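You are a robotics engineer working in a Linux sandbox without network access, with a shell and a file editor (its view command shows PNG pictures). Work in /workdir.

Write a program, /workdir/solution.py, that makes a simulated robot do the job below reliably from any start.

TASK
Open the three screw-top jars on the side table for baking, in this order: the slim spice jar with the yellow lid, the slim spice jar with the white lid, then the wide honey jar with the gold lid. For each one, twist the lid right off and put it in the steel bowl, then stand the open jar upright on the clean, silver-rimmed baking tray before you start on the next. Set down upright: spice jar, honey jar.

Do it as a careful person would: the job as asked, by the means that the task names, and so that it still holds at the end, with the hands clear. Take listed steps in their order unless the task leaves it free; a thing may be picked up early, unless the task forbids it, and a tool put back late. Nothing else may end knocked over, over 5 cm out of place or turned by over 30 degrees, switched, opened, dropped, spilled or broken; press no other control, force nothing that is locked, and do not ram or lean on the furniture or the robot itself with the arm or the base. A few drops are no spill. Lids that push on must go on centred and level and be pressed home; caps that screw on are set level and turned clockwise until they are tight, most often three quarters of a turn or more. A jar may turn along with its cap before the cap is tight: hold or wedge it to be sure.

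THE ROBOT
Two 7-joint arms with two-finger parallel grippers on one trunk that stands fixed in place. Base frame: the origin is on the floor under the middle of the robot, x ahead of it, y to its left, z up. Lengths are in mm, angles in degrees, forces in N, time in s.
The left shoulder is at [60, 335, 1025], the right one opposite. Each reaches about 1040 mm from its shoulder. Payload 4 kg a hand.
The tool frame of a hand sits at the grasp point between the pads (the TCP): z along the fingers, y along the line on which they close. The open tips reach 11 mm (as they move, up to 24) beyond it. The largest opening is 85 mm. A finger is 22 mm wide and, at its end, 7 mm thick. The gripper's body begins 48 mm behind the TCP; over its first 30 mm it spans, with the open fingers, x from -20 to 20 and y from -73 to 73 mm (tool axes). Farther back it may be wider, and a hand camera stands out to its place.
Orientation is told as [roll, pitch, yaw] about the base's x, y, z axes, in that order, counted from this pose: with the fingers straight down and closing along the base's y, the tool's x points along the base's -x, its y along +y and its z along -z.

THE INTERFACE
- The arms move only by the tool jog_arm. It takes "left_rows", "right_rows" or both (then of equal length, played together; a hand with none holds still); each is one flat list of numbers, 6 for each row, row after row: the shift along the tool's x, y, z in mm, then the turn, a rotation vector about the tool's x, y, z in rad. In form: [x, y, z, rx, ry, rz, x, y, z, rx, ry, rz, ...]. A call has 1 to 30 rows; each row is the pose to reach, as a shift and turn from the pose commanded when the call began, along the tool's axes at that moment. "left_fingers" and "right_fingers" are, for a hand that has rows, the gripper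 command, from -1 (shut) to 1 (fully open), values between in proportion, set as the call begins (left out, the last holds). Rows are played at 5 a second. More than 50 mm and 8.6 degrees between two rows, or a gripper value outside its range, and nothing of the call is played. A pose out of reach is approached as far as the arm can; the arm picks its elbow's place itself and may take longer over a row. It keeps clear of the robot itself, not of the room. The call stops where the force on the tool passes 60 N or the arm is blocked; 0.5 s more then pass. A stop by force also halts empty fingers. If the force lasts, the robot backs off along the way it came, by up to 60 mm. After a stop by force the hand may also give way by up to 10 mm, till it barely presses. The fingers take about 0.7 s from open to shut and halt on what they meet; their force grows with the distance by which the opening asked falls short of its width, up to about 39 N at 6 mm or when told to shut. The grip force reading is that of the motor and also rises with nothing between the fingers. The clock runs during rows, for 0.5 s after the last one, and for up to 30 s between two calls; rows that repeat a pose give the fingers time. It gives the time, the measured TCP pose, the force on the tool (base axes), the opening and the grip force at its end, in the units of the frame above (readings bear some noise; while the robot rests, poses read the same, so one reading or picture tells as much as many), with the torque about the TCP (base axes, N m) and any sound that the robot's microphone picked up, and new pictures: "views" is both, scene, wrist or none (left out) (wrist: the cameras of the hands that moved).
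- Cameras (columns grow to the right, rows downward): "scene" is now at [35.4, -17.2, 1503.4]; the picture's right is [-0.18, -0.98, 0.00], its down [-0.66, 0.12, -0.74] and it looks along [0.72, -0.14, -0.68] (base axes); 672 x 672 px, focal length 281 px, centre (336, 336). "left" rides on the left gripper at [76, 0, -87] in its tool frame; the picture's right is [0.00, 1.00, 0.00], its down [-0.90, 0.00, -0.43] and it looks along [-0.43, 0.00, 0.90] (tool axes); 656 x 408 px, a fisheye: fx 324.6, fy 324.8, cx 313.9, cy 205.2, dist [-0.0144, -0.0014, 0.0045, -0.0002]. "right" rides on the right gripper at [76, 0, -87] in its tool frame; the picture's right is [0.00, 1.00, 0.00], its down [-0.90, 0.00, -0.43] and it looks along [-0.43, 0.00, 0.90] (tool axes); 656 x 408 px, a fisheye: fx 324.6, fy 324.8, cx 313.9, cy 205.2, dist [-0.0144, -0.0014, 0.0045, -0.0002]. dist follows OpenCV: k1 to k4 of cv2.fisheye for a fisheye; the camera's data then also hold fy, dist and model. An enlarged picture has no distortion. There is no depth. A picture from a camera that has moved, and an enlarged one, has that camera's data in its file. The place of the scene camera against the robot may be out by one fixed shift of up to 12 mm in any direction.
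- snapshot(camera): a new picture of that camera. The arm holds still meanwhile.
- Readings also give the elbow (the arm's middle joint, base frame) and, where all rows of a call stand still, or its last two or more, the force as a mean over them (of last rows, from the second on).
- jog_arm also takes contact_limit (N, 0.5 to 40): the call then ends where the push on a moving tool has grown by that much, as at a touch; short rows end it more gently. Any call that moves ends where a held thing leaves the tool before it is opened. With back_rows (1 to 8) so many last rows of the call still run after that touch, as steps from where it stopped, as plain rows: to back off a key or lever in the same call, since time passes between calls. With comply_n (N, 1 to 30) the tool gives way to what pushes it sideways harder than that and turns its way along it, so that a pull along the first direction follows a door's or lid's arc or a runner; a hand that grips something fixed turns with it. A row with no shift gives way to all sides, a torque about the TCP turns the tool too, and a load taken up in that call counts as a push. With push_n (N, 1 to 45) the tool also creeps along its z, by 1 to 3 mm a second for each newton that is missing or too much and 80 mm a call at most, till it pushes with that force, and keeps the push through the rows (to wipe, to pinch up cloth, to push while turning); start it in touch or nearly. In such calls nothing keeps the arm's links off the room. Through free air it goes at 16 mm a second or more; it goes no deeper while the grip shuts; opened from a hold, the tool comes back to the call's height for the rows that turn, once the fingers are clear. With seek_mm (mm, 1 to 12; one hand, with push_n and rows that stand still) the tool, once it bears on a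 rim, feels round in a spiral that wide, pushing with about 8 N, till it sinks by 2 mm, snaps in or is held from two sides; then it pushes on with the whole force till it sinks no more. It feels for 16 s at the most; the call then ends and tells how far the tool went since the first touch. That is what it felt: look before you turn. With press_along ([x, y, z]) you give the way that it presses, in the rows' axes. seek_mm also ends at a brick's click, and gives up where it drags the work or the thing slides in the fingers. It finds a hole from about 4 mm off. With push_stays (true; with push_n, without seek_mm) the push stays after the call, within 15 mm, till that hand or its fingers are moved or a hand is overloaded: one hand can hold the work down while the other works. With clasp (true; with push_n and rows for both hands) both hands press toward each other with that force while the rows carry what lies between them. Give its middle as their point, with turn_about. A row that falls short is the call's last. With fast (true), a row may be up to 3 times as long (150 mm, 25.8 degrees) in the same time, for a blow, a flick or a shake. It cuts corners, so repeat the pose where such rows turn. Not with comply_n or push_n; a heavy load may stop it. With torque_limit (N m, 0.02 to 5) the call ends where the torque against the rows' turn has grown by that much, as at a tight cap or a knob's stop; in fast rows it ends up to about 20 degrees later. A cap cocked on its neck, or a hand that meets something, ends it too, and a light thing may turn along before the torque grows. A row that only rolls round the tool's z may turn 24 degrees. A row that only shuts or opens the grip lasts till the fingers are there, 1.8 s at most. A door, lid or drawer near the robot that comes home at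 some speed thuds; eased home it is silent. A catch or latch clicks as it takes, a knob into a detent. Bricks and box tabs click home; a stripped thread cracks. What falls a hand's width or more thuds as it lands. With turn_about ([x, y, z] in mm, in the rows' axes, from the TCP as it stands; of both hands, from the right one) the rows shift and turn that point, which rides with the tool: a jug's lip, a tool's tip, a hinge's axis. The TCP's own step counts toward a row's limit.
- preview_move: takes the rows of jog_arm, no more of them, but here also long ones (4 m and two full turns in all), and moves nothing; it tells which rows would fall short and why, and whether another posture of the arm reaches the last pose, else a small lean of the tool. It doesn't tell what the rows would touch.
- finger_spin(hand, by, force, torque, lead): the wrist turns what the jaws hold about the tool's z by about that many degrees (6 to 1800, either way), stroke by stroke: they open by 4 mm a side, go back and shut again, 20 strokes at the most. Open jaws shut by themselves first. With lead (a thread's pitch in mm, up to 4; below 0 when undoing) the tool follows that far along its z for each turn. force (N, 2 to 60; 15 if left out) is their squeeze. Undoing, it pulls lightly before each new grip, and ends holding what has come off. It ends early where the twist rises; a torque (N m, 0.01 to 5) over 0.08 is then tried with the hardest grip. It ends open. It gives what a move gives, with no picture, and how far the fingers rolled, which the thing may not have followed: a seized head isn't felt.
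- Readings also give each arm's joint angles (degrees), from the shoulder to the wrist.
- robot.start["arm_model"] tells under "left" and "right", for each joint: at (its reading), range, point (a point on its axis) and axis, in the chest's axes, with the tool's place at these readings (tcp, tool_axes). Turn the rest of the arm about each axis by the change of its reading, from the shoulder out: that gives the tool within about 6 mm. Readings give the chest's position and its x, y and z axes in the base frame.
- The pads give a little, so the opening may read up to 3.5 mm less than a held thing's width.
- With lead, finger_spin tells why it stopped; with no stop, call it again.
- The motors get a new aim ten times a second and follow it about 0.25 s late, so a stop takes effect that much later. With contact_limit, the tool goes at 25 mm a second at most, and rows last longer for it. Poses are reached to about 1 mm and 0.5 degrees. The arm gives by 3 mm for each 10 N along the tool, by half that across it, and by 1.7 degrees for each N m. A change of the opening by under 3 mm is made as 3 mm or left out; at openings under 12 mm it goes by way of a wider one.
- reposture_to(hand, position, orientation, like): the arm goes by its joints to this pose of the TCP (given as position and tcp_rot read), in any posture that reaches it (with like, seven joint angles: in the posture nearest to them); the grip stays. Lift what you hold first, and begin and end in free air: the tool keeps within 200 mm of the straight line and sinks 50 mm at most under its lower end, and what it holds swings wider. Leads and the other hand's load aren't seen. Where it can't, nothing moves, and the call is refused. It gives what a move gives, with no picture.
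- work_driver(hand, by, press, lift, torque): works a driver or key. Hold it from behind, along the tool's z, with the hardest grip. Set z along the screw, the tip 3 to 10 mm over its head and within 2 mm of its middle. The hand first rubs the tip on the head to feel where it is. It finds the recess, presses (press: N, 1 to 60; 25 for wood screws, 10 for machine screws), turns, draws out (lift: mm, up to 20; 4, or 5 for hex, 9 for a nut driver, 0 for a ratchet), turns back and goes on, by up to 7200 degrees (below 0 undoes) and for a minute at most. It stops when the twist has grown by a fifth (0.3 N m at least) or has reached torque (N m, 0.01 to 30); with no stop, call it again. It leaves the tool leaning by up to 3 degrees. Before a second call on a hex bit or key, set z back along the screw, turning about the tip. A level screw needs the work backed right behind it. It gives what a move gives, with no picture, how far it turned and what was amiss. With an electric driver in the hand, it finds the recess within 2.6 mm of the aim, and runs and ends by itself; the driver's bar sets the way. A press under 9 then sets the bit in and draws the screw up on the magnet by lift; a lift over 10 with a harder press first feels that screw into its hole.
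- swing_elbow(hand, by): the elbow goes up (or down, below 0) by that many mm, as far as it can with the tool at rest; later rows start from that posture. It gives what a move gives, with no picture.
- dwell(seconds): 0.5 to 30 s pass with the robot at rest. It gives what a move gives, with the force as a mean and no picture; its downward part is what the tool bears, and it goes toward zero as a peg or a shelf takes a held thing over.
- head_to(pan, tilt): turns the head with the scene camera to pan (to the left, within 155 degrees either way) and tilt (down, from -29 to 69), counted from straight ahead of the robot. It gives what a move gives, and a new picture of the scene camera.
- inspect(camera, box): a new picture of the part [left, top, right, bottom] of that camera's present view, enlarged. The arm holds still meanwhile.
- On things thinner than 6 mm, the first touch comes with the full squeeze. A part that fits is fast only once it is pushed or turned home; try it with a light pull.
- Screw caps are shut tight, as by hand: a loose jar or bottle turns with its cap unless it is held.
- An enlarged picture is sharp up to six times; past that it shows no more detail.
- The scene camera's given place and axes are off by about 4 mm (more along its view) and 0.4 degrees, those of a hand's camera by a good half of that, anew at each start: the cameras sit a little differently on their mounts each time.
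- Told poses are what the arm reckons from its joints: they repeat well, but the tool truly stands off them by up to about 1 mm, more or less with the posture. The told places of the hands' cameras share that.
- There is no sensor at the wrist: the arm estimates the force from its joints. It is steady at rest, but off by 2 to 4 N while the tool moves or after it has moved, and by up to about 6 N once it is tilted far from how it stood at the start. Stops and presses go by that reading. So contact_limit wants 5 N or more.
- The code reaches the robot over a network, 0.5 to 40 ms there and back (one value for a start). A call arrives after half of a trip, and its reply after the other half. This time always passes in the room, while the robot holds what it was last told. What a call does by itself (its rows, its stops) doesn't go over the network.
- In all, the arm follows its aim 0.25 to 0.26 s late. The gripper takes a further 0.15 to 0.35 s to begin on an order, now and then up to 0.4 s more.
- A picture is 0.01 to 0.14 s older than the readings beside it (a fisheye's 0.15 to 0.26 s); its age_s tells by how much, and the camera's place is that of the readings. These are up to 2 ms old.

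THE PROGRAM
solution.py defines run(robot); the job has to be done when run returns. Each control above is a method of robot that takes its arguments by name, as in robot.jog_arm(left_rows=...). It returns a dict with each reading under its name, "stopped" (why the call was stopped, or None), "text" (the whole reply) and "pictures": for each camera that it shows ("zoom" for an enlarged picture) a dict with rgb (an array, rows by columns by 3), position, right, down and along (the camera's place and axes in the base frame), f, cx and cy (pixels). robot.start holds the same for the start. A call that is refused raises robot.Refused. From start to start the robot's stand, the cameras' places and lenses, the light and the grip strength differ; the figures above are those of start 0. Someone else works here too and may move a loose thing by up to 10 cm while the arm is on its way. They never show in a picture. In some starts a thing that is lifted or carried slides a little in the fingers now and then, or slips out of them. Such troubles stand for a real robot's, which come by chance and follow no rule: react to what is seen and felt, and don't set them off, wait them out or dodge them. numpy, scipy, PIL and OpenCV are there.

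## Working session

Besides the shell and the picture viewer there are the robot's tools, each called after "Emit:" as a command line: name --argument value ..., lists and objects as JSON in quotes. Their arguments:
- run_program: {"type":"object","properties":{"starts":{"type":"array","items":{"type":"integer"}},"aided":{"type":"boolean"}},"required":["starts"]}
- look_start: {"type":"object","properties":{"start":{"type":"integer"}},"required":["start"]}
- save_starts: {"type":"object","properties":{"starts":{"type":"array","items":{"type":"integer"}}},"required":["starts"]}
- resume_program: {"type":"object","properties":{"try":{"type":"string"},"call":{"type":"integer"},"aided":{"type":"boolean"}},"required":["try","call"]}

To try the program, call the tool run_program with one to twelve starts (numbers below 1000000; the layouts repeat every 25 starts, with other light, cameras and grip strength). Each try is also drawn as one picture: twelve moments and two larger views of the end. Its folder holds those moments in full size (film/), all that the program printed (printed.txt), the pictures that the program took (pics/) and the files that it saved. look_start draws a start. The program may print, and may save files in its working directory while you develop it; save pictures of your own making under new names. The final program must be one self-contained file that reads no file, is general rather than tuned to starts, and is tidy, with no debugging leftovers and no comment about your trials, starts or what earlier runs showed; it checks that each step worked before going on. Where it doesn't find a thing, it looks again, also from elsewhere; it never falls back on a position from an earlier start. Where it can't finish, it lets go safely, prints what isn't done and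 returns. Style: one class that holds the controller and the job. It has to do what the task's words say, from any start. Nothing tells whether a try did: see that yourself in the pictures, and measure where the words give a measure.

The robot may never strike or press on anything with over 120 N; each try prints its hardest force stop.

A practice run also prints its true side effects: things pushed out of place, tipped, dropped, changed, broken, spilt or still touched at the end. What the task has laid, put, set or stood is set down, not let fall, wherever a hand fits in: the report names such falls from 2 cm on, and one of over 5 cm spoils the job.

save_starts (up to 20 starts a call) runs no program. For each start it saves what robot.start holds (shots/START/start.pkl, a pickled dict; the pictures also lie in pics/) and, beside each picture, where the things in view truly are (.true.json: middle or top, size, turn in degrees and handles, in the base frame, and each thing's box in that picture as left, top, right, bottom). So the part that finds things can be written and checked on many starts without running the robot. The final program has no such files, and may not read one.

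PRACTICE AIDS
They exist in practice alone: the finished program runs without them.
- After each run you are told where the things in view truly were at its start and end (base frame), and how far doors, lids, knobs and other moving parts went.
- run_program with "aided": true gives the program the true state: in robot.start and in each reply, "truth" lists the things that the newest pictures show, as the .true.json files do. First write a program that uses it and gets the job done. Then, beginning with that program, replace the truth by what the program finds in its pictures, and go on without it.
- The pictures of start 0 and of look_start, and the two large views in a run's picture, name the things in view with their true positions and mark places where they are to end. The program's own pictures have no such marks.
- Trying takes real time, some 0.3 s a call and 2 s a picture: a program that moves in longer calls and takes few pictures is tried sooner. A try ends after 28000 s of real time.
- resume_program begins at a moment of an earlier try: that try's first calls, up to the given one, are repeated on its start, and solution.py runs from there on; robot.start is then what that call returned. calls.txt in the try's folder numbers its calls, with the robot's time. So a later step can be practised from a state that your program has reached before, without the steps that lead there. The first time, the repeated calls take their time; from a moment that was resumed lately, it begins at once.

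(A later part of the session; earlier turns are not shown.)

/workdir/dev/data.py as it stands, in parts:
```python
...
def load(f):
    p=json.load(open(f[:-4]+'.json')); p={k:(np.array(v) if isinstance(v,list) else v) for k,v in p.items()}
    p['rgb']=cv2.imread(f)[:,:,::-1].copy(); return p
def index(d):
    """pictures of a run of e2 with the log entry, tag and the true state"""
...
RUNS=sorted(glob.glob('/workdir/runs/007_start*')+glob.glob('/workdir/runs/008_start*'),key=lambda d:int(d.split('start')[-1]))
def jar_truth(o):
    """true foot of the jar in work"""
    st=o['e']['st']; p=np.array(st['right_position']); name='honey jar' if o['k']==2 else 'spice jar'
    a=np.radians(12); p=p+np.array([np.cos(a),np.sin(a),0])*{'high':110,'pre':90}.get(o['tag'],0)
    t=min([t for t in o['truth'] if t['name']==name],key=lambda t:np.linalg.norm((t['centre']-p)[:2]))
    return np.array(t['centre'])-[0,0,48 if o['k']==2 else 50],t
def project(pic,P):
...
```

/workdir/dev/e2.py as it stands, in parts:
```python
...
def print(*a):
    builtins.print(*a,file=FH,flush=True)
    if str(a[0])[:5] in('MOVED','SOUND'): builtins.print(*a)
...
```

View /tmp/m.png

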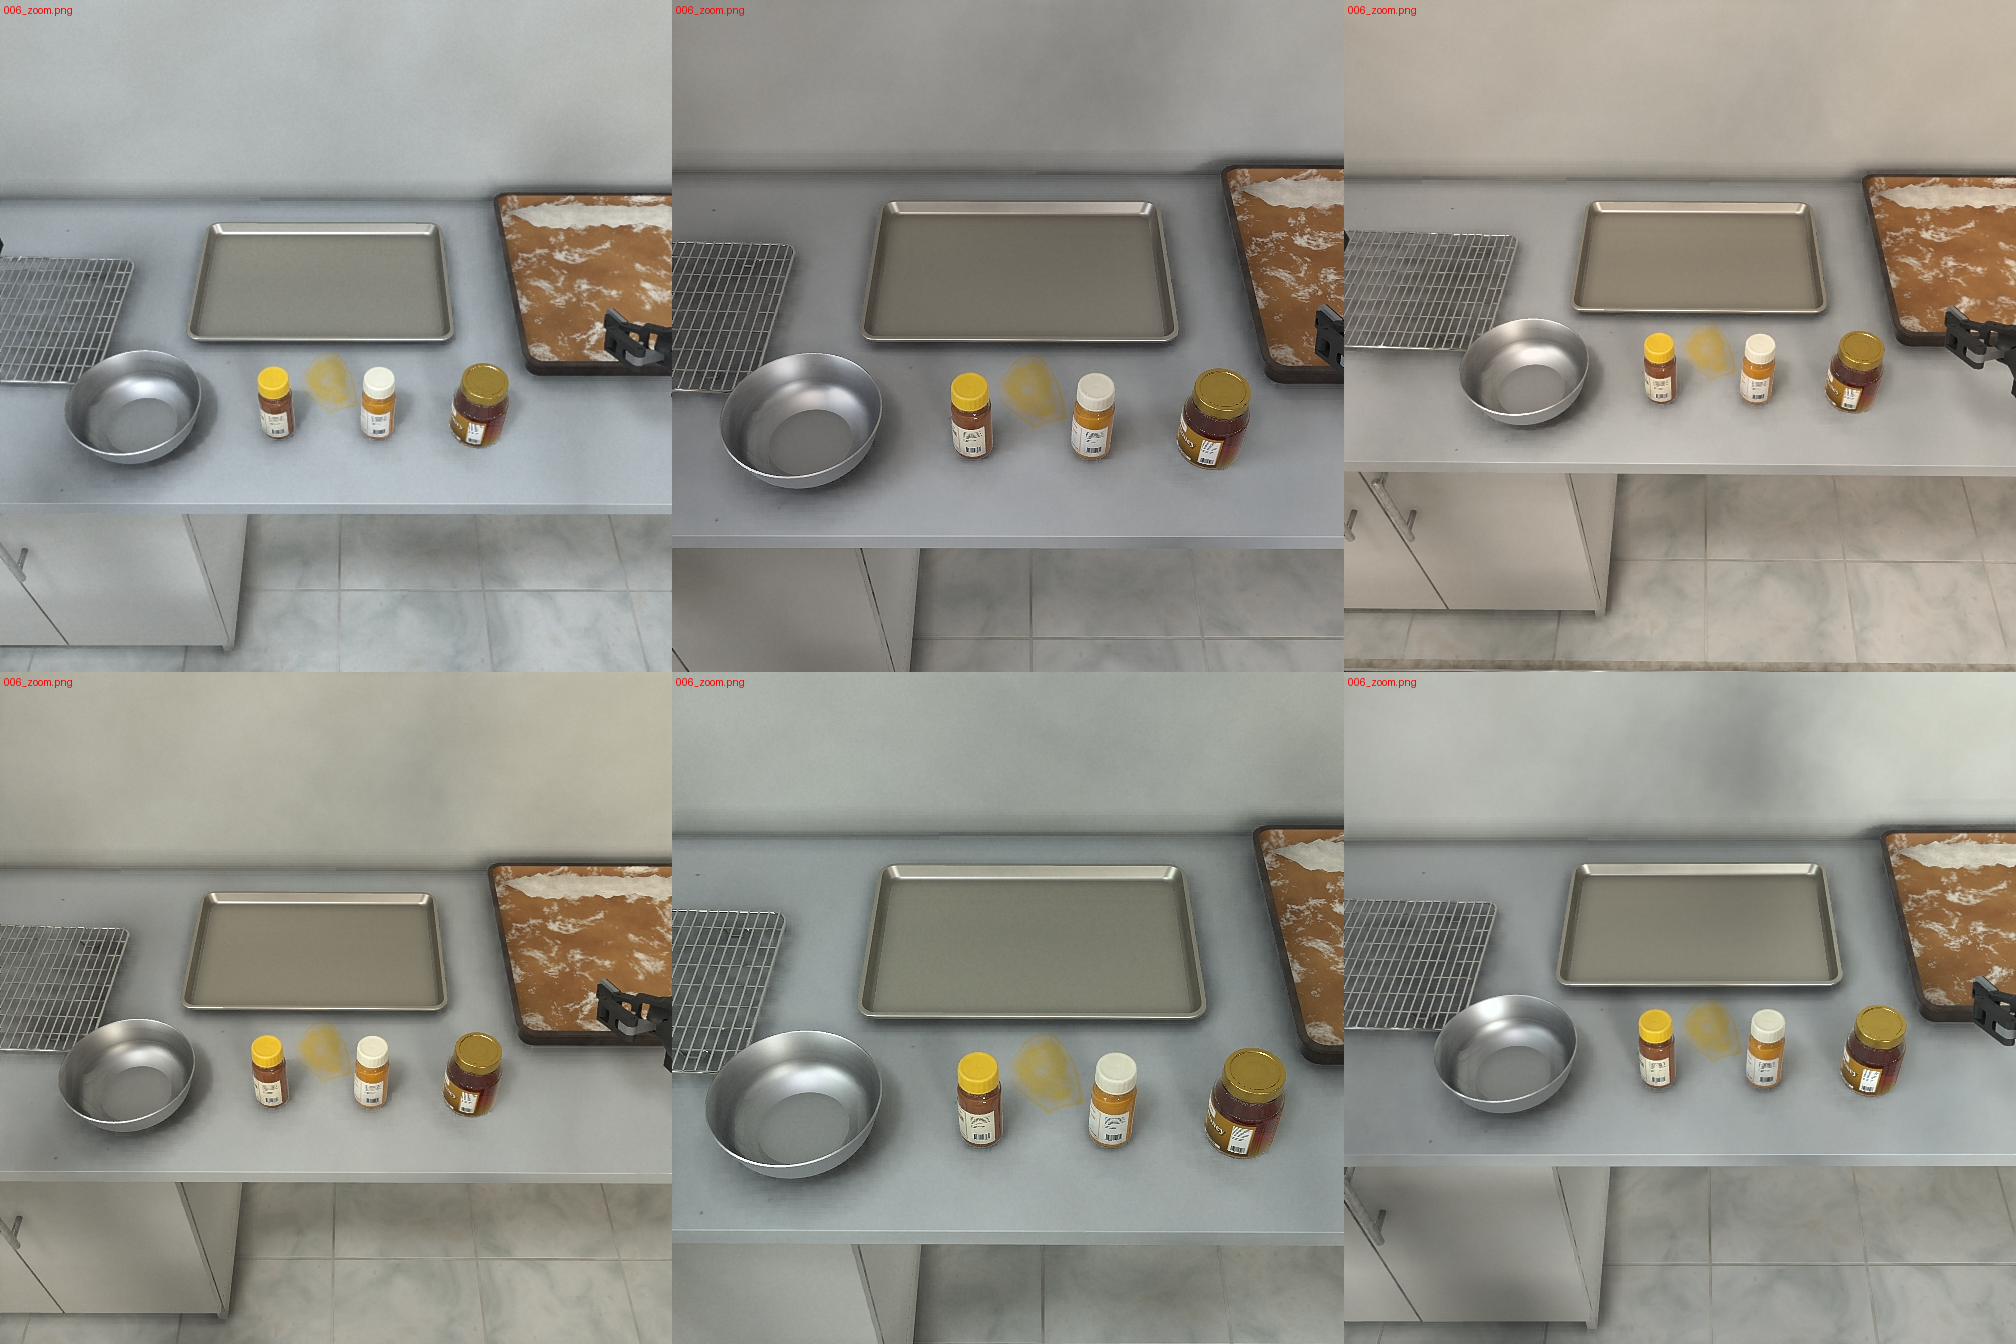

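View /tmp/m2.png

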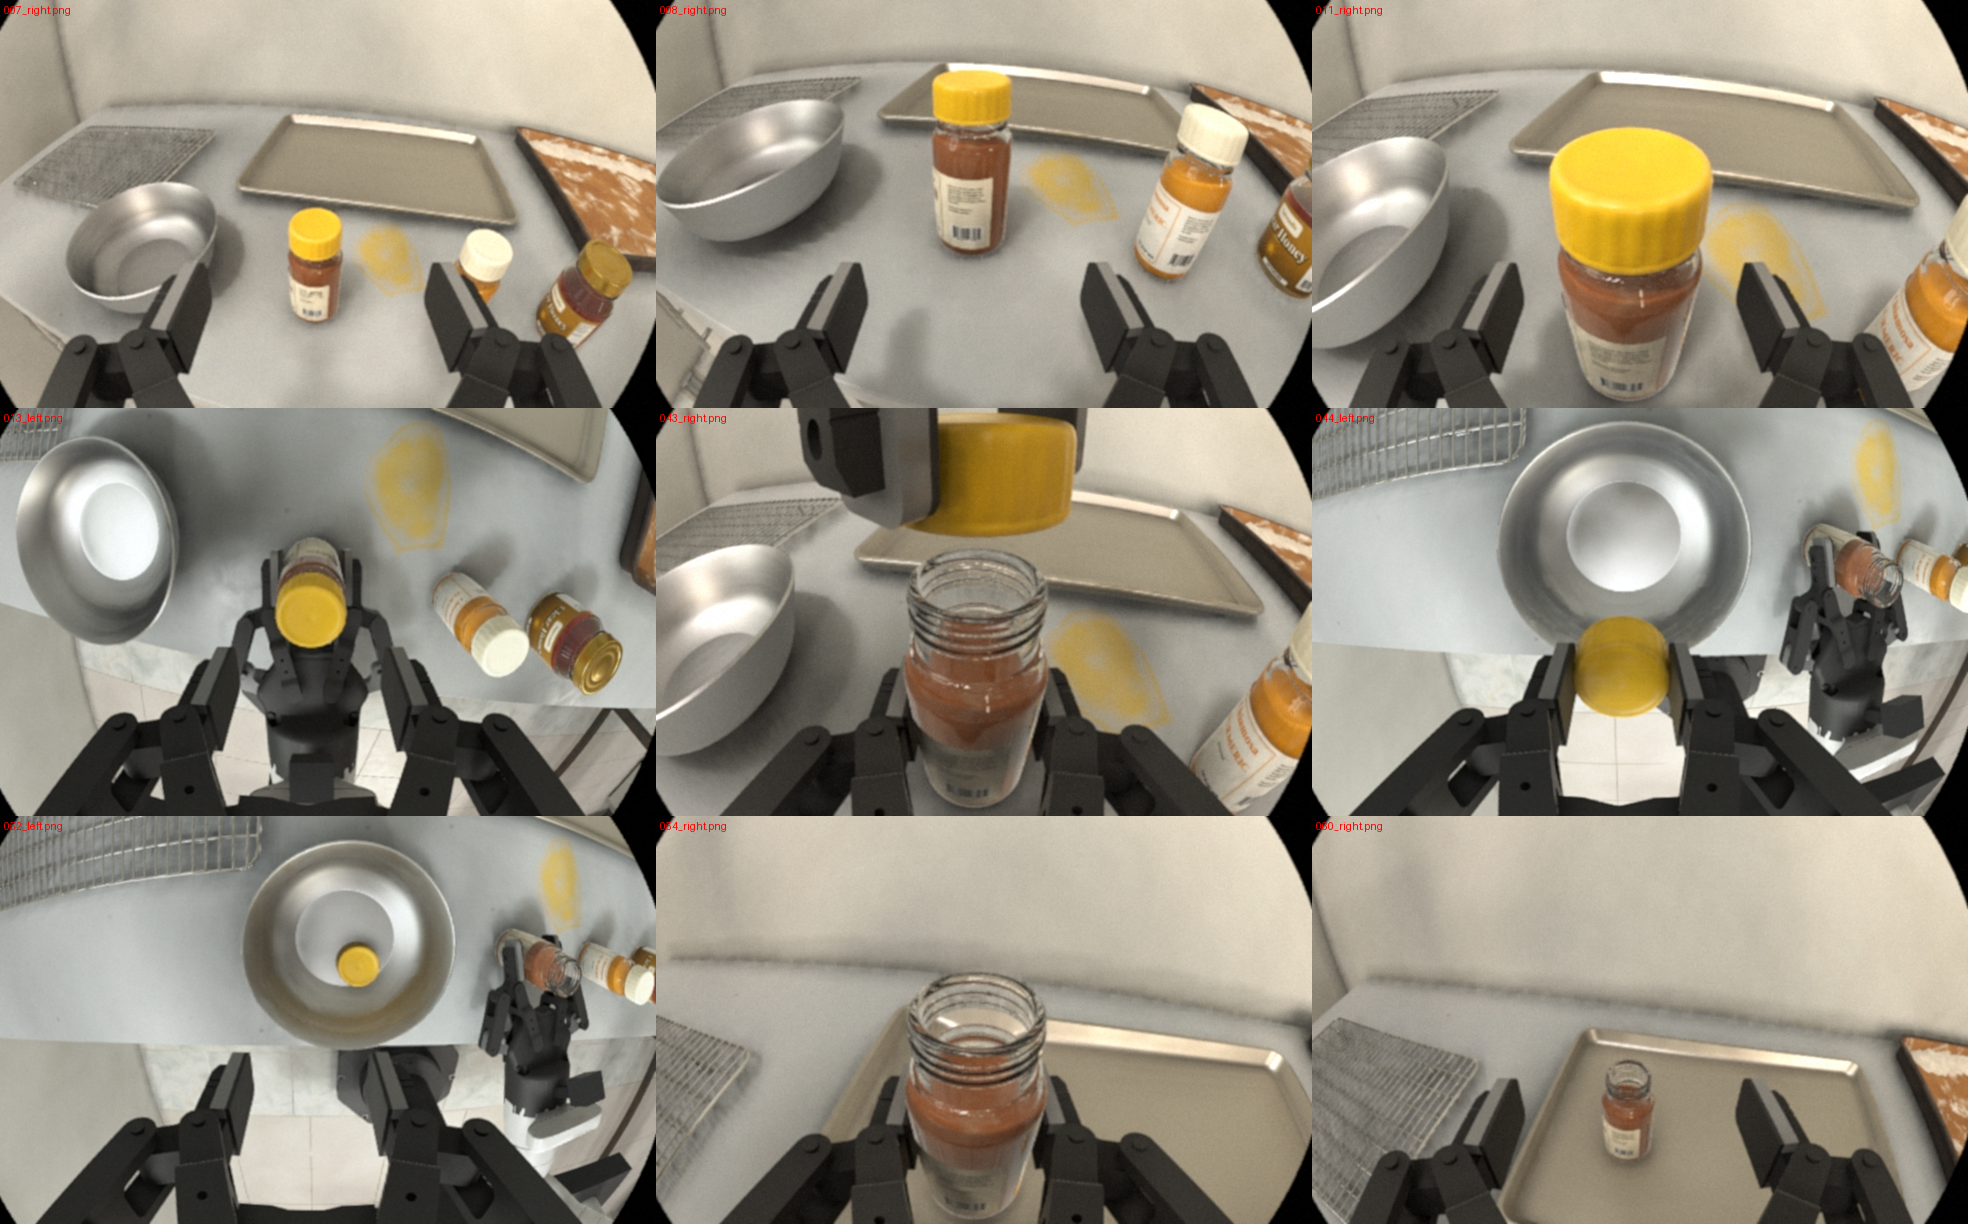

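```bash
cd /workdir; cat > dev/stats.py <<'E'
from data import *
np.set_printoptions(precision=2,suppress=True,linewidth=200)
import collections
S=collections.defaultdict(list)
def feat(pic):
    im=cv2.GaussianBlur(pic['rgb'].astype(np.float32),(0,0),0.8)
    L=np.log(im+12)
    F=np.dstack([L[...,0]-L[...,1],L[...,1]-L[...,2],L[...,1]])
    ok=im[...,1]>70
    return F-np.median(F[ok],0)
def samp(F,uv):
    uv=uv-0.5
    ok=(uv[:,0]>0)&(uv[:,0]<F.shape[1]-1)&(uv[:,1]>0)&(uv[:,1]<F.shape[0]-1)
    return F[uv[ok,1].round().astype(int),uv[ok,0].round().astype(int)]
for d in RUNS:
    I=index(d)
    T0=[t for t in I[1]['truth'] if t['name'] in('spice jar','honey jar')]; T0.sort(key=lambda t:-t['centre'][1])
    for o in I:
        if o['tag'] not in('zoom','high','pre','at','over','away'): continue
        pic=load(o['f']); F=feat(pic)
        for k in ([0,1,2] if o['tag']=='zoom' else [o['k']]):
            foot=np.r_[T0[k]['centre'][:2],690] if o['tag']=='zoom' else None
            if o['tag']=='away':
                ts=[t for t in o['truth'] if t['name'] in('spice jar','honey jar') and t['centre'][0]>830]
                t=min(ts,key=lambda t:t['centre'][1]); foot=np.r_[t['centre'][:2],694]
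            elif foot is None: foot=jar_truth(o)[0]
            a0=np.arctan2(*(pic['position']-foot)[1::-1]); a=a0+np.linspace(-.7,.7,7)
            ring=lambda r,z,a=a: foot+np.c_[r*np.cos(a),r*np.sin(a),0*a+z]
            rl,zt,rb,zc=(19.5,103,20,66) if k<2 else (30,99,33,60)
            Z={'top':ring(rl*.55,zt,np.linspace(0,6.28,9)),'side':ring(rl,(85+zt)/2),'fill':ring(rb,zc),'label':ring(rb+1,30)}
            for n,P in Z.items():
                if o['tag']=='away' and n in('top','side'): continue
                s=samp(F,project(pic,P))
                if len(s): S[(k,n,o['tag'])].append(np.median(s,0))
        if o['tag']=='zoom':
            y=np.array(T0[0]['centre'][:2])
            for n,p in dict(stain=(85,-60,690),table=(-80,-60,690),tray=(280,-50,694),dirty=(200,-400,720)).items():
                P=np.r_[y,0]+p+np.random.randn(20,3)*[8,8,0]; s=samp(F,project(pic,P))
                if len(s): S[(9,n,'zoom')].append(np.median(s,0))
for k in sorted(S):
    v=np.array(S[k]); print(k,len(v),'min',v.min(0),'med',np.median(v,0),'max',v.max(0))
E
cd dev; python3 stats.py; python3 - <<'E'
import pickle
for i in range(6):
    d=pickle.load(open(f'/workdir/shots/{i}/start.pkl','rb')); print(d['head pan, tilt'],d['left_position'],d['right_position'])
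E
```

```text
(0, 'fill', 'at') 18 min [ 0.24  0.13 -0.72] med [ 0.28  0.17 -0.64] max [ 0.36  0.26 -0.53]
(0, 'fill', 'away') 18 min [ 0.25  0.14 -0.78] med [ 0.32  0.21 -0.66] max [ 0.38  0.28 -0.52]
(0, 'fill', 'high') 18 min [ 0.32  0.21 -0.71] med [ 0.37  0.27 -0.59] max [ 0.4   0.31 -0.44]
(0, 'fill', 'over') 18 min [ 0.12  0.05 -0.7 ] med [ 0.19  0.12 -0.51] max [ 0.25  0.17 -0.36]
(0, 'fill', 'pre') 18 min [ 0.36  0.26 -0.79] med [ 0.39  0.3  -0.59] max [ 0.4   0.34 -0.49]
(0, 'fill', 'zoom') 18 min [ 0.06  0.06 -0.7 ] med [ 0.36  0.26 -0.52] max [0.39 0.32 0.24]
(0, 'label', 'at') 18 min [ 0.01  0.   -0.4 ] med [ 0.02  0.06 -0.23] max [ 0.04  0.07 -0.12]
(0, 'label', 'away') 18 min [ 0.01  0.02 -0.23] med [ 0.03  0.07 -0.07] max [0.06 0.1  0.18]
(0, 'label', 'high') 18 min [ 0.01 -0.    0.04] med [0.03 0.07 0.17] max [0.05 0.08 0.34]
(0, 'label', 'over') 18 min [ 0.01  0.07 -0.28] med [ 0.03  0.09 -0.15] max [ 0.04  0.1  -0.05]
(0, 'label', 'pre') 18 min [ 0.01  0.05 -0.07] med [0.04 0.08 0.08] max [0.05 0.09 0.23]
(0, 'label', 'zoom') 18 min [-0.    0.   -0.22] med [0.02 0.04 0.16] max [0.04 0.07 0.29]
(0, 'side', 'at') 18 min [ 0.2   1.22 -0.18] med [ 0.21  1.33 -0.08] max [0.23 1.41 0.01]
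(0, 'side', 'high') 18 min [ 0.16  0.96 -0.06] med [0.2  1.17 0.09] max [0.21 1.27 0.2 ]
(0, 'side', 'over') 18 min [ 0.19  0.73 -0.26] med [ 0.2   0.81 -0.19] max [ 0.22  0.97 -0.08]
(0, 'side', 'pre') 18 min [ 0.21  1.19 -0.09] med [0.22 1.27 0.06] max [0.23 1.33 0.23]
(0, 'side', 'zoom') 18 min [ 0.18  0.27 -0.69] med [0.21 0.94 0.07] max [0.31 1.23 0.22]
(0, 'top', 'at') 18 min [0.09 0.9  0.25] med [0.18 0.97 0.28] max [0.2  1.04 0.32]
(0, 'top', 'high') 18 min [0.09 0.97 0.12] med [0.19 1.06 0.19] max [0.21 1.14 0.26]
(0, 'top', 'over') 18 min [0.14 0.87 0.05] med [0.19 1.01 0.16] max [0.21 1.09 0.25]
(0, 'top', 'pre') 18 min [-0.01 -0.03  0.2 ] med [0.15 0.68 0.29] max [0.19 0.77 0.46]
(0, 'top', 'zoom') 18 min [0.17 1.05 0.16] med [0.19 1.1  0.2 ] max [0.21 1.16 0.23]
(1, 'fill', 'at') 18 min [ 0.28  0.4  -0.57] med [ 0.32  0.58 -0.46] max [ 0.36  0.9  -0.23]
(1, 'fill', 'away') 18 min [ 0.23  0.33 -0.51] med [ 0.33  0.64 -0.37] max [ 0.37  0.82 -0.18]
(1, 'fill', 'high') 18 min [ 0.34  0.67 -0.4 ] med [ 0.36  0.76 -0.32] max [ 0.37  0.95 -0.17]
(1, 'fill', 'over') 18 min [ 0.19  0.23 -0.53] med [ 0.26  0.37 -0.33] max [ 0.3   0.46 -0.23]
(1, 'fill', 'pre') 18 min [ 0.34  0.67 -0.45] med [ 0.36  0.8  -0.32] max [ 0.38  0.9  -0.23]
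(1, 'fill', 'zoom') 18 min [ 0.05  0.04 -0.3 ] med [ 0.32  0.72 -0.17] max [0.36 0.9  0.24]
(1, 'label', 'at') 18 min [-0.01 -0.02 -0.47] med [ 0.   0.  -0.3] max [ 0.02  0.01 -0.18]
(1, 'label', 'away') 18 min [ 0.   -0.01 -0.22] med [ 0.01  0.   -0.03] max [0.02 0.02 0.15]
(1, 'label', 'high') 18 min [-0.   -0.01  0.06] med [0.01 0.   0.13] max [0.02 0.01 0.28]
(1, 'label', 'over') 18 min [-0.    0.02 -0.2 ] med [ 0.01  0.04 -0.12] max [ 0.02  0.05 -0.04]
(1, 'label', 'pre') 18 min [ 0.    0.   -0.04] med [0.01 0.01 0.04] max [0.02 0.03 0.12]
(1, 'label', 'zoom') 18 min [-0.   -0.01 -0.09] med [ 0.01 -0.    0.18] max [0.02 0.01 0.31]
(1, 'side', 'at') 18 min [ 0.01  0.06 -0.07] med [0.03 0.08 0.02] max [0.04 0.09 0.08]
(1, 'side', 'high') 18 min [0.01 0.07 0.12] med [0.03 0.08 0.18] max [0.04 0.09 0.24]
(1, 'side', 'over') 18 min [ 0.02  0.09 -0.25] med [ 0.03  0.11 -0.01] max [0.14 0.21 0.1 ]
(1, 'side', 'pre') 18 min [0.03 0.08 0.03] med [0.04 0.1  0.18] max [0.05 0.11 0.28]
(1, 'side', 'zoom') 18 min [ 0.02  0.07 -0.31] med [0.04 0.08 0.25] max [0.35 0.67 0.42]
(1, 'top', 'at') 18 min [-0.04  0.04  0.34] med [0.02 0.06 0.38] max [0.04 0.08 0.46]
(1, 'top', 'high') 18 min [-0.02  0.02  0.28] med [0.02 0.07 0.33] max [0.03 0.07 0.4 ]
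(1, 'top', 'over') 18 min [-0.01  0.03  0.24] med [0.02 0.07 0.32] max [0.04 0.09 0.36]
(1, 'top', 'pre') 18 min [-0.03 -0.04  0.31] med [0.03 0.05 0.37] max [0.05 0.09 0.53]
(1, 'top', 'zoom') 18 min [0.01 0.05 0.33] med [0.02 0.06 0.36] max [0.03 0.08 0.41]
(2, 'fill', 'at') 18 min [ 0.13  0.01 -1.23] med [ 0.31  0.04 -0.79] max [ 0.48  0.09 -0.53]
(2, 'fill', 'away') 18 min [ 0.33  0.02 -1.25] med [ 0.42  0.04 -0.97] max [ 0.65  0.07 -0.81]
(2, 'fill', 'high') 18 min [ 0.18  0.03 -1.24] med [ 0.4   0.05 -0.96] max [ 0.57  0.09 -0.35]
(2, 'fill', 'over') 18 min [ 0.1   0.04 -0.83] med [ 0.14  0.07 -0.63] max [ 0.17  0.13 -0.38]
(2, 'fill', 'pre') 18 min [ 0.18  0.03 -1.14] med [ 0.46  0.07 -0.95] max [ 0.57  0.11 -0.68]
(2, 'fill', 'zoom') 18 min [ 0.17  0.02 -1.19] med [ 0.32  0.26 -0.64] max [ 0.52  0.52 -0.11]
(2, 'label', 'at') 18 min [ 0.   -0.01 -1.09] med [ 0.1   0.02 -0.43] max [ 0.17  0.05 -0.24]
(2, 'label', 'away') 18 min [ 0.24  0.05 -0.81] med [ 0.33  0.11 -0.59] max [ 0.39  0.18 -0.49]
(2, 'label', 'high') 18 min [ 0.15  0.03 -0.68] med [ 0.21  0.1  -0.43] max [ 0.38  0.19 -0.17]
(2, 'label', 'over') 18 min [ 0.03  0.01 -0.27] med [ 0.04  0.03 -0.14] max [ 0.08  0.08 -0.07]
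(2, 'label', 'pre') 18 min [ 0.36  0.07 -1.01] med [ 0.44  0.1  -0.92] max [ 0.52  0.14 -0.73]
(2, 'label', 'zoom') 18 min [ 0.04  0.04 -0.59] med [ 0.22  0.25 -0.44] max [0.3  0.46 0.02]
(2, 'side', 'at') 18 min [ 0.15  0.23 -1.21] med [ 0.18  0.66 -1.09] max [ 0.2   0.69 -0.67]
(2, 'side', 'high') 18 min [ 0.15  0.11 -0.78] med [ 0.18  0.55 -0.34] max [ 0.27  0.65 -0.12]
(2, 'side', 'over') 18 min [ 0.13  0.08 -0.82] med [ 0.16  0.3  -0.65] max [ 0.18  0.48 -0.48]
(2, 'side', 'pre') 18 min [ 0.2   0.66 -0.61] med [ 0.21  0.68 -0.51] max [ 0.22  0.72 -0.43]
(2, 'side', 'zoom') 18 min [ 0.18  0.04 -0.95] med [ 0.2   0.26 -0.53] max [ 0.38  0.63 -0.28]
(2, 'top', 'at') 18 min [ 0.16  0.55 -0.18] med [ 0.17  0.58 -0.11] max [ 0.18  0.65 -0.03]
(2, 'top', 'high') 18 min [ 0.17  0.64 -0.28] med [ 0.18  0.67 -0.2 ] max [ 0.19  0.69 -0.11]
(2, 'top', 'over') 18 min [ 0.18  0.67 -0.32] med [ 0.19  0.69 -0.14] max [ 0.21  0.71 -0.  ]
(2, 'top', 'pre') 18 min [ 0.12  0.27 -0.24] med [ 0.14  0.36 -0.14] max [0.17 0.49 0.01]
(2, 'top', 'zoom') 18 min [ 0.17  0.65 -0.27] med [ 0.19  0.68 -0.21] max [ 0.2   0.69 -0.05]
(9, 'dirty', 'zoom') 18 min [ 0.23  0.24 -0.51] med [ 0.32  0.37 -0.46] max [ 0.33  0.39 -0.27]
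(9, 'stain', 'zoom') 18 min [ 0.09  0.27 -0.01] med [0.1  0.35 0.03] max [0.11 0.38 0.07]
(9, 'table', 'zoom') 18 min [-0.02 -0.04  0.13] med [-0.02 -0.03  0.16] max [-0.01 -0.03  0.2 ]
(9, 'tray', 'zoom') 18 min [ 0.02  0.06 -0.22] med [ 0.03  0.06 -0.17] max [ 0.03  0.07 -0.14]
[-10.6, 42.5] [516.7, 169.3, 993.1] [467.6, -277.7, 1023.0]
[9.3, 45.3] [489.0, 237.3, 985.9] [521.5, -153.0, 1024.1]
[5.1, 51.4] [441.9, 126.7, 1067.3] [474.8, -264.6, 1043.7]
[6.9, 45.8] [487.0, 241.6, 1061.5] [470.2, -273.2, 1062.2]
[10.0, 58.5] [560.8, 280.2, 964.6] [513.3, -178.6, 968.6]
[-4.5, 44.4] [505.9, 198.0, 1002.3] [494.6, -225.9, 1051.5]
```

```bash
cd /workdir; cat > dev/vis.py <<'E'
from collections import namedtuple
from itertools import product

import cv2
import numpy as np
from scipy.spatial.transform import Rotation

UP = np.array([0.0, 0.0, 1.0])

# Colours are ranges of log(red/green), log(green/blue) and log(green), counted from the picture's grey.
Jar = namedtuple("Jar", "name radius height fill lid_radius lid_top lid_colour fill_colour")
JARS = (
    Jar("yellow-lid spice jar", 21.5, 100, 75, 19.5, 103,
        ((0.09, 0.26), (0.75, 1.6), (-0.4, 0.5)), ((0.22, 0.45), (0.12, 0.38), (-0.9, -0.35))),
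    Jar("white-lid spice jar", 21.5, 100, 75, 19.5, 103,
        ((-0.02, 0.06), (0.04, 0.13), (0.1, 0.6)), ((0.25, 0.42), (0.5, 1.1), (-0.65, -0.1))),
    Jar("honey jar", 35.0, 96, 65, 30.0, 99,
        ((0.12, 0.23), (0.5, 0.76), (-1.2, -0.05)), ((0.2, 0.75), (0.0, 0.15), (-1.5, -0.55))),
)
LID_UNDERSIDE = 85
BOWL_RADIUS, BOWL_HEIGHT, BOWL_FLOOR = 84.0, 61, 7
TRAY_HALF, TRAY_RIM, TRAY_FLOOR = np.array([117.5, 177.5]), 18, 4
TRAY_COLOUR = ((0.0, 0.07), (0.02, 0.12), (-0.4, 0.05))


def heading(yaw):
    """Level unit vectors at the given angles."""
    yaw = np.radians(yaw)
    return np.stack([np.cos(yaw), np.sin(yaw), 0 * yaw], axis=-1)


def bearing(vector):
    return np.degrees(np.arctan2(vector[..., 1], vector[..., 0]))


def grid(centre, half, step):
    """All points of a regular grid that reaches `half` to either side of `centre`."""
    axes = [c + s * np.arange(-(h // s), h // s + 1) for c, h, s in np.broadcast(centre, half, step)]
    return np.stack(np.meshgrid(*axes, indexing="ij"), axis=-1).reshape(-1, len(axes))


def climb(score, start, step, rounds=5):
    """Local maximum of a vectorised score, by ever finer grids. A step of 0 keeps that value fixed."""
    best, step = np.array(start, float), np.array(step, float)
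    stencil = np.array(list(product(*[(0, -1, 1, -2, 2) if s else (0,) for s in step])))
    for _ in range(rounds):
        tried = best + stencil * step
        scores = score(tried)
        best, step = tried[scores.argmax()], step / 2
    return best, float(scores.max())


def develop(picture):
    """Adds a white-balanced colour map and a map of edge directions to a picture."""
    logs = np.log(cv2.GaussianBlur(picture["rgb"].astype(np.float32), (0, 0), 0.8) + 12)
    colour = np.dstack([logs[..., 0] - logs[..., 1], logs[..., 1] - logs[..., 2], logs[..., 1]])
    lit = colour[picture["rgb"][..., 1] > 70]
    dx, dy = cv2.Scharr(logs, -1, 1, 0) / 32, cv2.Scharr(logs, -1, 0, 1) / 32
    xx, yy, xy = (dx * dx).sum(2), (dy * dy).sum(2), (dx * dy).sum(2)
    edges = np.dstack([yy - xx, -2 * xy]) / (xx + yy + 0.001 + 4 * np.median(xx + yy))[..., None]
    return dict(picture, colour=colour - np.median(lit, axis=0), edges=edges)


def project(view, points):
    """Array coordinates (column, row) of base-frame points in a picture."""
    local = (points - np.asarray(view["position"])) @ np.column_stack([view["right"], view["down"], view["along"]])
    x, y, z = np.moveaxis(local, -1, 0)
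    if view.get("model") == "fisheye":
        off_axis = np.hypot(x, y) + 1e-9
        angle = np.arctan2(off_axis, z)
        scale = angle * np.polyval([*view["dist"][::-1], 1], angle ** 2) / off_axis
    else:
        scale = 1 / np.maximum(z, 1)
    return np.stack([view["cx"] - 0.5 + view["f"] * x * scale,
                     view["cy"] - 0.5 + view.get("fy", view["f"]) * y * scale], axis=-1)


def sample(image, pixels):
    """Interpolated values of an image, zero outside it."""
    flat = pixels.reshape(-1, 2).astype(np.float32)
    padded = np.pad(flat, ((0, -len(flat) % 1024), (0, 0))).reshape(-1, 1024, 2)
    values = cv2.remap(image, padded, None, cv2.INTER_LINEAR)
    return values.reshape(-1, *image.shape[2:])[:len(flat)].reshape(*pixels.shape[:-1], *image.shape[2:])


def colour_match(view, ranges):
    """Map that is 1 where the picture's colour lies in the ranges and fades to 0 outside them."""
    low, high = np.transpose(ranges)
    miss = (np.maximum(low - view["colour"], 0) + np.maximum(view["colour"] - high, 0)) / (0.04, 0.07, 0.12)
    return np.exp(-(miss ** 2).sum(2)).astype(np.float32)


def edge_match(view, edges, points, tangents):
    """How well edges run along an outline's points (last but one axis), from -1 to 1."""
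    pixels = project(view, points)
    u, v = np.moveaxis(project(view, points + tangents) - pixels, -1, 0)
    wanted = np.stack([u * u - v * v, 2 * u * v], axis=-1) / (u * u + v * v + 1e-12)[..., None]
    return (sample(edges, pixels) * wanted).sum(-1).mean(-1)


def blurred(image, sigma):
    return cv2.GaussianBlur(image, (0, 0), sigma)


def pixels_per_mm(view, point):
    return view["f"] / np.linalg.norm(point - np.asarray(view["position"]))


def arc(radius, z, middle=0, span=360, count=48):
    """Points and tangents of a level arc round the z axis."""
    angles = middle + span * ((np.arange(count) + 0.5) / count - 0.5)
    return radius * heading(angles) + z * UP, heading(angles + 90)


def flanks(radius, low, high, facing, distance, count):
    """Points and tangents of the two sides of an upright cylinder, as seen from a bearing and a level distance."""
    angle = np.degrees(np.arccos(min(radius / distance, 1)))
    feet = radius * heading(facing + np.array([-angle, angle]))
    points = (feet[:, None] + np.linspace(low, high, count)[:, None] * UP).reshape(-1, 3)
    return points, np.broadcast_to(UP, points.shape)


def fit_outline(view, parts, start, step):
    """Shifts an outline, given as parts of (points, tangents), onto the picture's edges."""
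    points, tangents = (np.concatenate(column) for column in zip(*parts))
    place = np.asarray(start, float)
    for sigma, scale in ((max(1.0, 0.7 * max(step) * pixels_per_mm(view, place)), 1), (0.8, 0.3)):
        edges = blurred(view["edges"], sigma)
        place, score = climb(lambda at: edge_match(view, edges, at[:, None] + points, tangents),
                             place, scale * np.array(step), rounds=4)
    return place, score


def find_jar(view, jar, around, half, closed=True):
    """Foot of an upright jar within `half` of a point on its support, by its colours and outline, or None."""
    feet = grid(around, (*np.broadcast_to(half, 2), 0), 4)
    facing = bearing(np.asarray(view["position"]) - feet)[:, None]

    def share(match, points):
        return sample(match, project(view, feet[:, None] + points)).mean(1)

    front = heading(facing + np.linspace(-60, 60, 5))
    fill = colour_match(view, jar.fill_colour)
    beside = (jar.radius + 8) * heading(facing + np.array([-90, 90]))
    score = np.mean([share(fill, (jar.radius - 2) * front + (jar.fill - drop) * UP) for drop in (2, 7, 12)], axis=0)
    score -= 0.5 * share(fill, beside + (jar.fill - 7) * UP)
    if closed:
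        lid = colour_match(view, jar.lid_colour)
        top = share(lid, arc(0.75 * jar.lid_radius, jar.lid_top, count=8)[0])
        wall = share(lid, jar.lid_radius * front + (LID_UNDERSIDE + 6) * UP)
        score = np.sqrt(np.maximum(score, 0) * np.maximum(0.7 * top + 0.3 * wall - 0.4 * share(lid, beside + 95 * UP), 0))
    foot = feet[score.argmax()]
    foot2, fit = fit_outline(view, jar_outline(view, jar, foot, closed), foot, (2, 2, 0))
    return foot2, score.max(), fit, foot


def jar_outline(view, jar, foot, closed):
    towards = np.asarray(view["position"]) - foot
    facing, distance = bearing(towards), np.hypot(*towards[:2])
    parts = [flanks(jar.radius, 10, jar.fill, facing, distance, 10), arc(jar.radius - 1.5, 1, facing, 120, 10)]
    if not closed:
        return parts + [arc(jar.lid_radius - 3, jar.height, count=30)]
    return parts + [arc(jar.lid_radius - 0.5, jar.lid_top, facing + 180, 170, 24),
                    arc(jar.lid_radius, LID_UNDERSIDE, facing, 150, 16),
                    flanks(jar.lid_radius, LID_UNDERSIDE + 2, jar.lid_top - 2, facing, distance, 8)]
E
cat > dev/t1.py <<'E'
from data import load,index,RUNS,jar_truth
from vis import *
import collections,time,sys
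np.set_printoptions(precision=2,suppress=True,linewidth=200)
S=collections.defaultdict(list); rng=np.random.default_rng(0)
for d in RUNS:
    I=index(d)
    T0=[t for t in I[1]['truth'] if t['name'] in('spice jar','honey jar')]; T0.sort(key=lambda t:-t['centre'][1])
    for o in I:
        if o['tag'] not in sys.argv[1:]: continue
        v=develop(load(o['f']))
        for k in ([0,1,2] if o['tag'] in('zoom','end') else [o['k']]):
            closed=o['tag'] not in('away','end')
            if o['tag']=='zoom': foot=np.r_[T0[k]['centre'][:2],690]
            elif not closed:
                ts=sorted([t for t in o['truth'] if t['name'] in('spice jar','honey jar') and t['centre'][0]>830],key=lambda t:-t['centre'][1])
                t=ts[k] if o['tag']=='end' else ts[-1]; foot=np.r_[t['centre'][:2],694]
            else: foot=jar_truth(o)[0]
            half={'zoom':(200,400),'high':150,'pre':120,'at':20,'over':20,'away':60,'end':(90,170)}[o['tag']]
            t=time.time(); f,s,e,c=find_jar(v,JARS[k],foot+np.r_[rng.uniform(-8,8,2),0],half,closed)
            S[(o['tag'],k)].append(np.r_[(f-foot)[:2],s,e,(c-foot)[:2],time.time()-t])
for k in sorted(S):
    v=np.array(S[k]); print(k,len(v),'\n min',v.min(0),'\n med',np.median(v,0),'\n max',v.max(0),'\n sd ',v.std(0))
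E
cd dev; python3 t1.py zoom high pre at away end
```

```text
('at', 0) 18 
 min [-5.39 -4.16  0.75  0.4  -5.81 -4.76  0.05] 
 med [ 0.3  -0.47  0.93  0.64  0.59  0.5   0.05] 
 max [4.67 2.05 1.   0.76 7.63 2.95 0.09] 
 sd  [2.57 1.86 0.07 0.12 3.14 2.33 0.01]
('at', 1) 18 
 min [-5.22 -3.63  0.68  0.39 -4.09 -4.39  0.05] 
 med [ 0.05  0.25  0.8   0.53  0.42 -1.08  0.06] 
 max [5.01 3.61 0.9  0.76 9.48 4.22 0.08] 
 sd  [2.63 1.85 0.06 0.11 3.89 2.31 0.01]
('at', 2) 18 
 min [-2.54 -4.31  0.66  0.2  -2.49 -4.53  0.05] 
 med [ 3.57 -0.62  0.75  0.39  8.53  0.63  0.05] 
 max [15.77  3.21  0.92  0.68 12.55  6.51  0.08] 
 sd  [5.76 2.12 0.08 0.14 4.48 2.91 0.01]
('away', 0) 18 
 min [-3.65 -4.62  0.94  0.42 -3.5  -3.09  0.03] 
 med [1.76 0.97 0.99 0.53 3.41 1.33 0.03] 
 max [6.35 4.05 1.   0.59 6.78 5.17 0.05] 
 sd  [2.72 2.22 0.02 0.04 2.65 2.15 0.01]
('away', 1) 18 
 min [-5.31 -4.53  0.84  0.53 -3.6  -4.74  0.03] 
 med [1.97 0.44 0.92 0.58 3.58 0.84 0.03] 
 max [ 8.28  4.57  0.98  0.64 11.16  5.07  0.05] 
 sd  [3.16 2.31 0.04 0.03 3.79 2.56 0.01]
('away', 2) 18 
 min [-2.08 -2.68  0.94  0.39  0.91 -1.08  0.03] 
 med [ 3.3   0.36  1.    0.56 13.05  1.83  0.03] 
 max [ 7.69  3.88  1.    0.64 17.44  5.38  0.05] 
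 sd  [2.56 1.87 0.01 0.06 3.91 1.94 0.  ]
('end', 0) 18 
 min [ -2.42 -10.32   0.97   0.52  -9.92 -11.     0.05] 
 med [ 7.39 -1.25  1.    0.56  2.31 -1.58  0.05] 
 max [18.23  9.32  1.    0.6  15.35  8.12  0.1 ] 
 sd  [5.57 5.74 0.01 0.02 6.14 5.87 0.01]
('end', 1) 18 
 min [ -3.74 -10.76   0.86   0.53  -9.31 -13.58   0.05] 
 med [ 7.37 -1.8   0.95  0.59  1.94 -3.44  0.05] 
 max [17.66  8.54  1.    0.62 16.84  9.69  0.07] 
 sd  [5.58 5.88 0.05 0.03 5.92 6.45 0.01]
('end', 2) 18 
 min [  1.06 -12.2    0.86   0.39  10.81 -13.     0.05] 
 med [ 7.6  -1.74  0.96  0.56 15.09 -2.23  0.05] 
 max [17.81  7.23  1.    0.62 27.56  6.83  0.07] 
 sd  [4.57 6.03 0.03 0.05 4.64 5.87 0.01]
('high', 0) 18 
 min [-5.7  -3.27  0.93  0.71 -5.7  -3.8   0.07] 
 med [-0.27 -1.04  0.95  0.81 -0.58  0.03  0.08] 
 max [6.6  6.77 0.98 0.86 5.71 7.69 0.12] 
 sd  [3.11 2.77 0.02 0.04 3.51 2.86 0.01]
('high', 1) 18 
 min [-7.   -4.65  0.83  0.67 -4.97 -7.05  0.07] 
 med [-0.89 -1.49  0.9   0.76 -0.47 -1.08  0.08] 
 max [5.77 1.19 0.96 0.85 4.59 1.69 0.12] 
 sd  [2.72 1.6  0.04 0.04 2.78 1.96 0.02]
('high', 2) 18 
 min [-6.53 -3.62  0.78  0.43 -4.13 -6.19  0.06] 
 med [ 2.92  0.16  0.83  0.64  7.76 -1.69  0.07] 
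 max [10.75  3.43  0.93  0.78 15.94  4.25  0.11] 
 sd  [4.71 1.86 0.04 0.12 4.68 2.59 0.01]
('pre', 0) 18 
 min [ -8.7   -3.09   0.62   0.45 -17.13  -6.94   0.06] 
 med [-0.02  0.77  0.84  0.73 -9.77 -1.68  0.07] 
 max [8.17 3.04 0.96 0.79 1.9  2.37 0.11] 
 sd  [4.74 1.86 0.1  0.13 5.4  2.1  0.01]
('pre', 1) 18 
 min [ -9.38  -4.37   0.75   0.44 -15.86  -5.12   0.07] 
 med [ 0.12 -0.85  0.88  0.61 -7.88 -3.35  0.07] 
 max [ 5.29  2.98  0.97  0.73 -1.67  3.35  0.1 ] 
 sd  [4.41 2.02 0.07 0.09 4.56 2.61 0.01]
('pre', 2) 18 
 min [-16.87  -9.74   0.52   0.37 -15.04  -9.86   0.06] 
 med [ 0.45 -1.28  0.55  0.55 -1.35 -4.72  0.07] 
 max [8.   2.9  0.62 0.8  8.45 6.2  0.1 ] 
 sd  [8.67 4.03 0.03 0.15 7.56 4.14 0.01]
('zoom', 0) 18 
 min [ -2.62  -9.35   0.93   0.82  -1.5  -10.75   0.14] 
 med [ 3.76 -1.17  0.97  0.85  3.12 -0.39  0.15] 
 max [10.99  8.31  1.    0.87 11.97  6.23  0.25] 
 sd  [3.65 4.83 0.01 0.01 3.87 4.8  0.03]
('zoom', 1) 18 
 min [ -3.89 -10.13   0.87   0.78  -3.31  -9.96   0.14] 
 med [ 3.55 -2.09  0.91  0.83  5.41 -2.05  0.16] 
 max [11.73  6.5   0.95  0.86 12.13  5.78  0.23] 
 sd  [3.63 4.85 0.02 0.02 3.59 4.85 0.03]
('zoom', 2) 18 
 min [ -4.3  -11.07   0.83   0.72  -1.35 -14.72   0.12] 
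 med [ 3.35 -2.79  0.87  0.75  7.42 -5.36  0.14] 
 max [12.38  5.07  0.94  0.8  15.56  2.56  0.2 ] 
 sd  [3.56 5.07 0.03 0.02 3.86 5.   0.03]
```

```bash
cd /workdir; cat > dev/ov2.py <<'E'
from data import load,index,RUNS,jar_truth
from vis import *
import sys
def draw(v,parts,foot,size=(660,800),S=None,c=None):
    S=S or 5.5/pixels_per_mm(v,foot+60*UP); c=project(v,foot+55*UP if c is None else c)
    M=np.array([[S,0,size[0]/2-S*c[0]],[0,S,size[1]/2-S*c[1]]])
    im=cv2.warpAffine(v['rgb'],M,size,flags=cv2.INTER_CUBIC)
    for p,_ in parts:
        for u in project(v,foot+p): cv2.circle(im,tuple(int(round(x)) for x in M@[*u,1]),2,(0,0,255),-1)
    return im
if __name__=='__main__':
    ims=[]
    for r,tag,k in ((1,'high',2),(1,'pre',2),(1,'at',2),(4,'at',2),(4,'over',2),(4,'pre',1)):
        o=[o for o in index(RUNS[r]) if o['tag']==tag and o['k']==k][0]; v=develop(load(o['f'])); foot,t=jar_truth(o)
        parts=jar_outline(v,JARS[k],foot,True); f,s=fit_outline(v,parts,foot,(2,2,2)); print(f-foot,s)
        ims.append(draw(v,parts,f))
    cv2.imwrite('/tmp/m.png',np.vstack([np.hstack(ims[:3]),np.hstack(ims[3:])])[:,:,::-1])
E
cd dev; python3 ov2.py
```

```text
[ 2.725 -1.975 -2.275] 0.7973980321322575
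[4.7   0.175 0.05 ] 0.794142628822688
[ 1.775 -0.5    1.7  ] 0.6324556641340339
[ 1.025 -3.575 -1.85 ] 0.6548445114979149
[-1.05 -1.65 -9.75] 0.672764472053376
[-1.3   -4.225 -0.525] 0.7073598594460091
```

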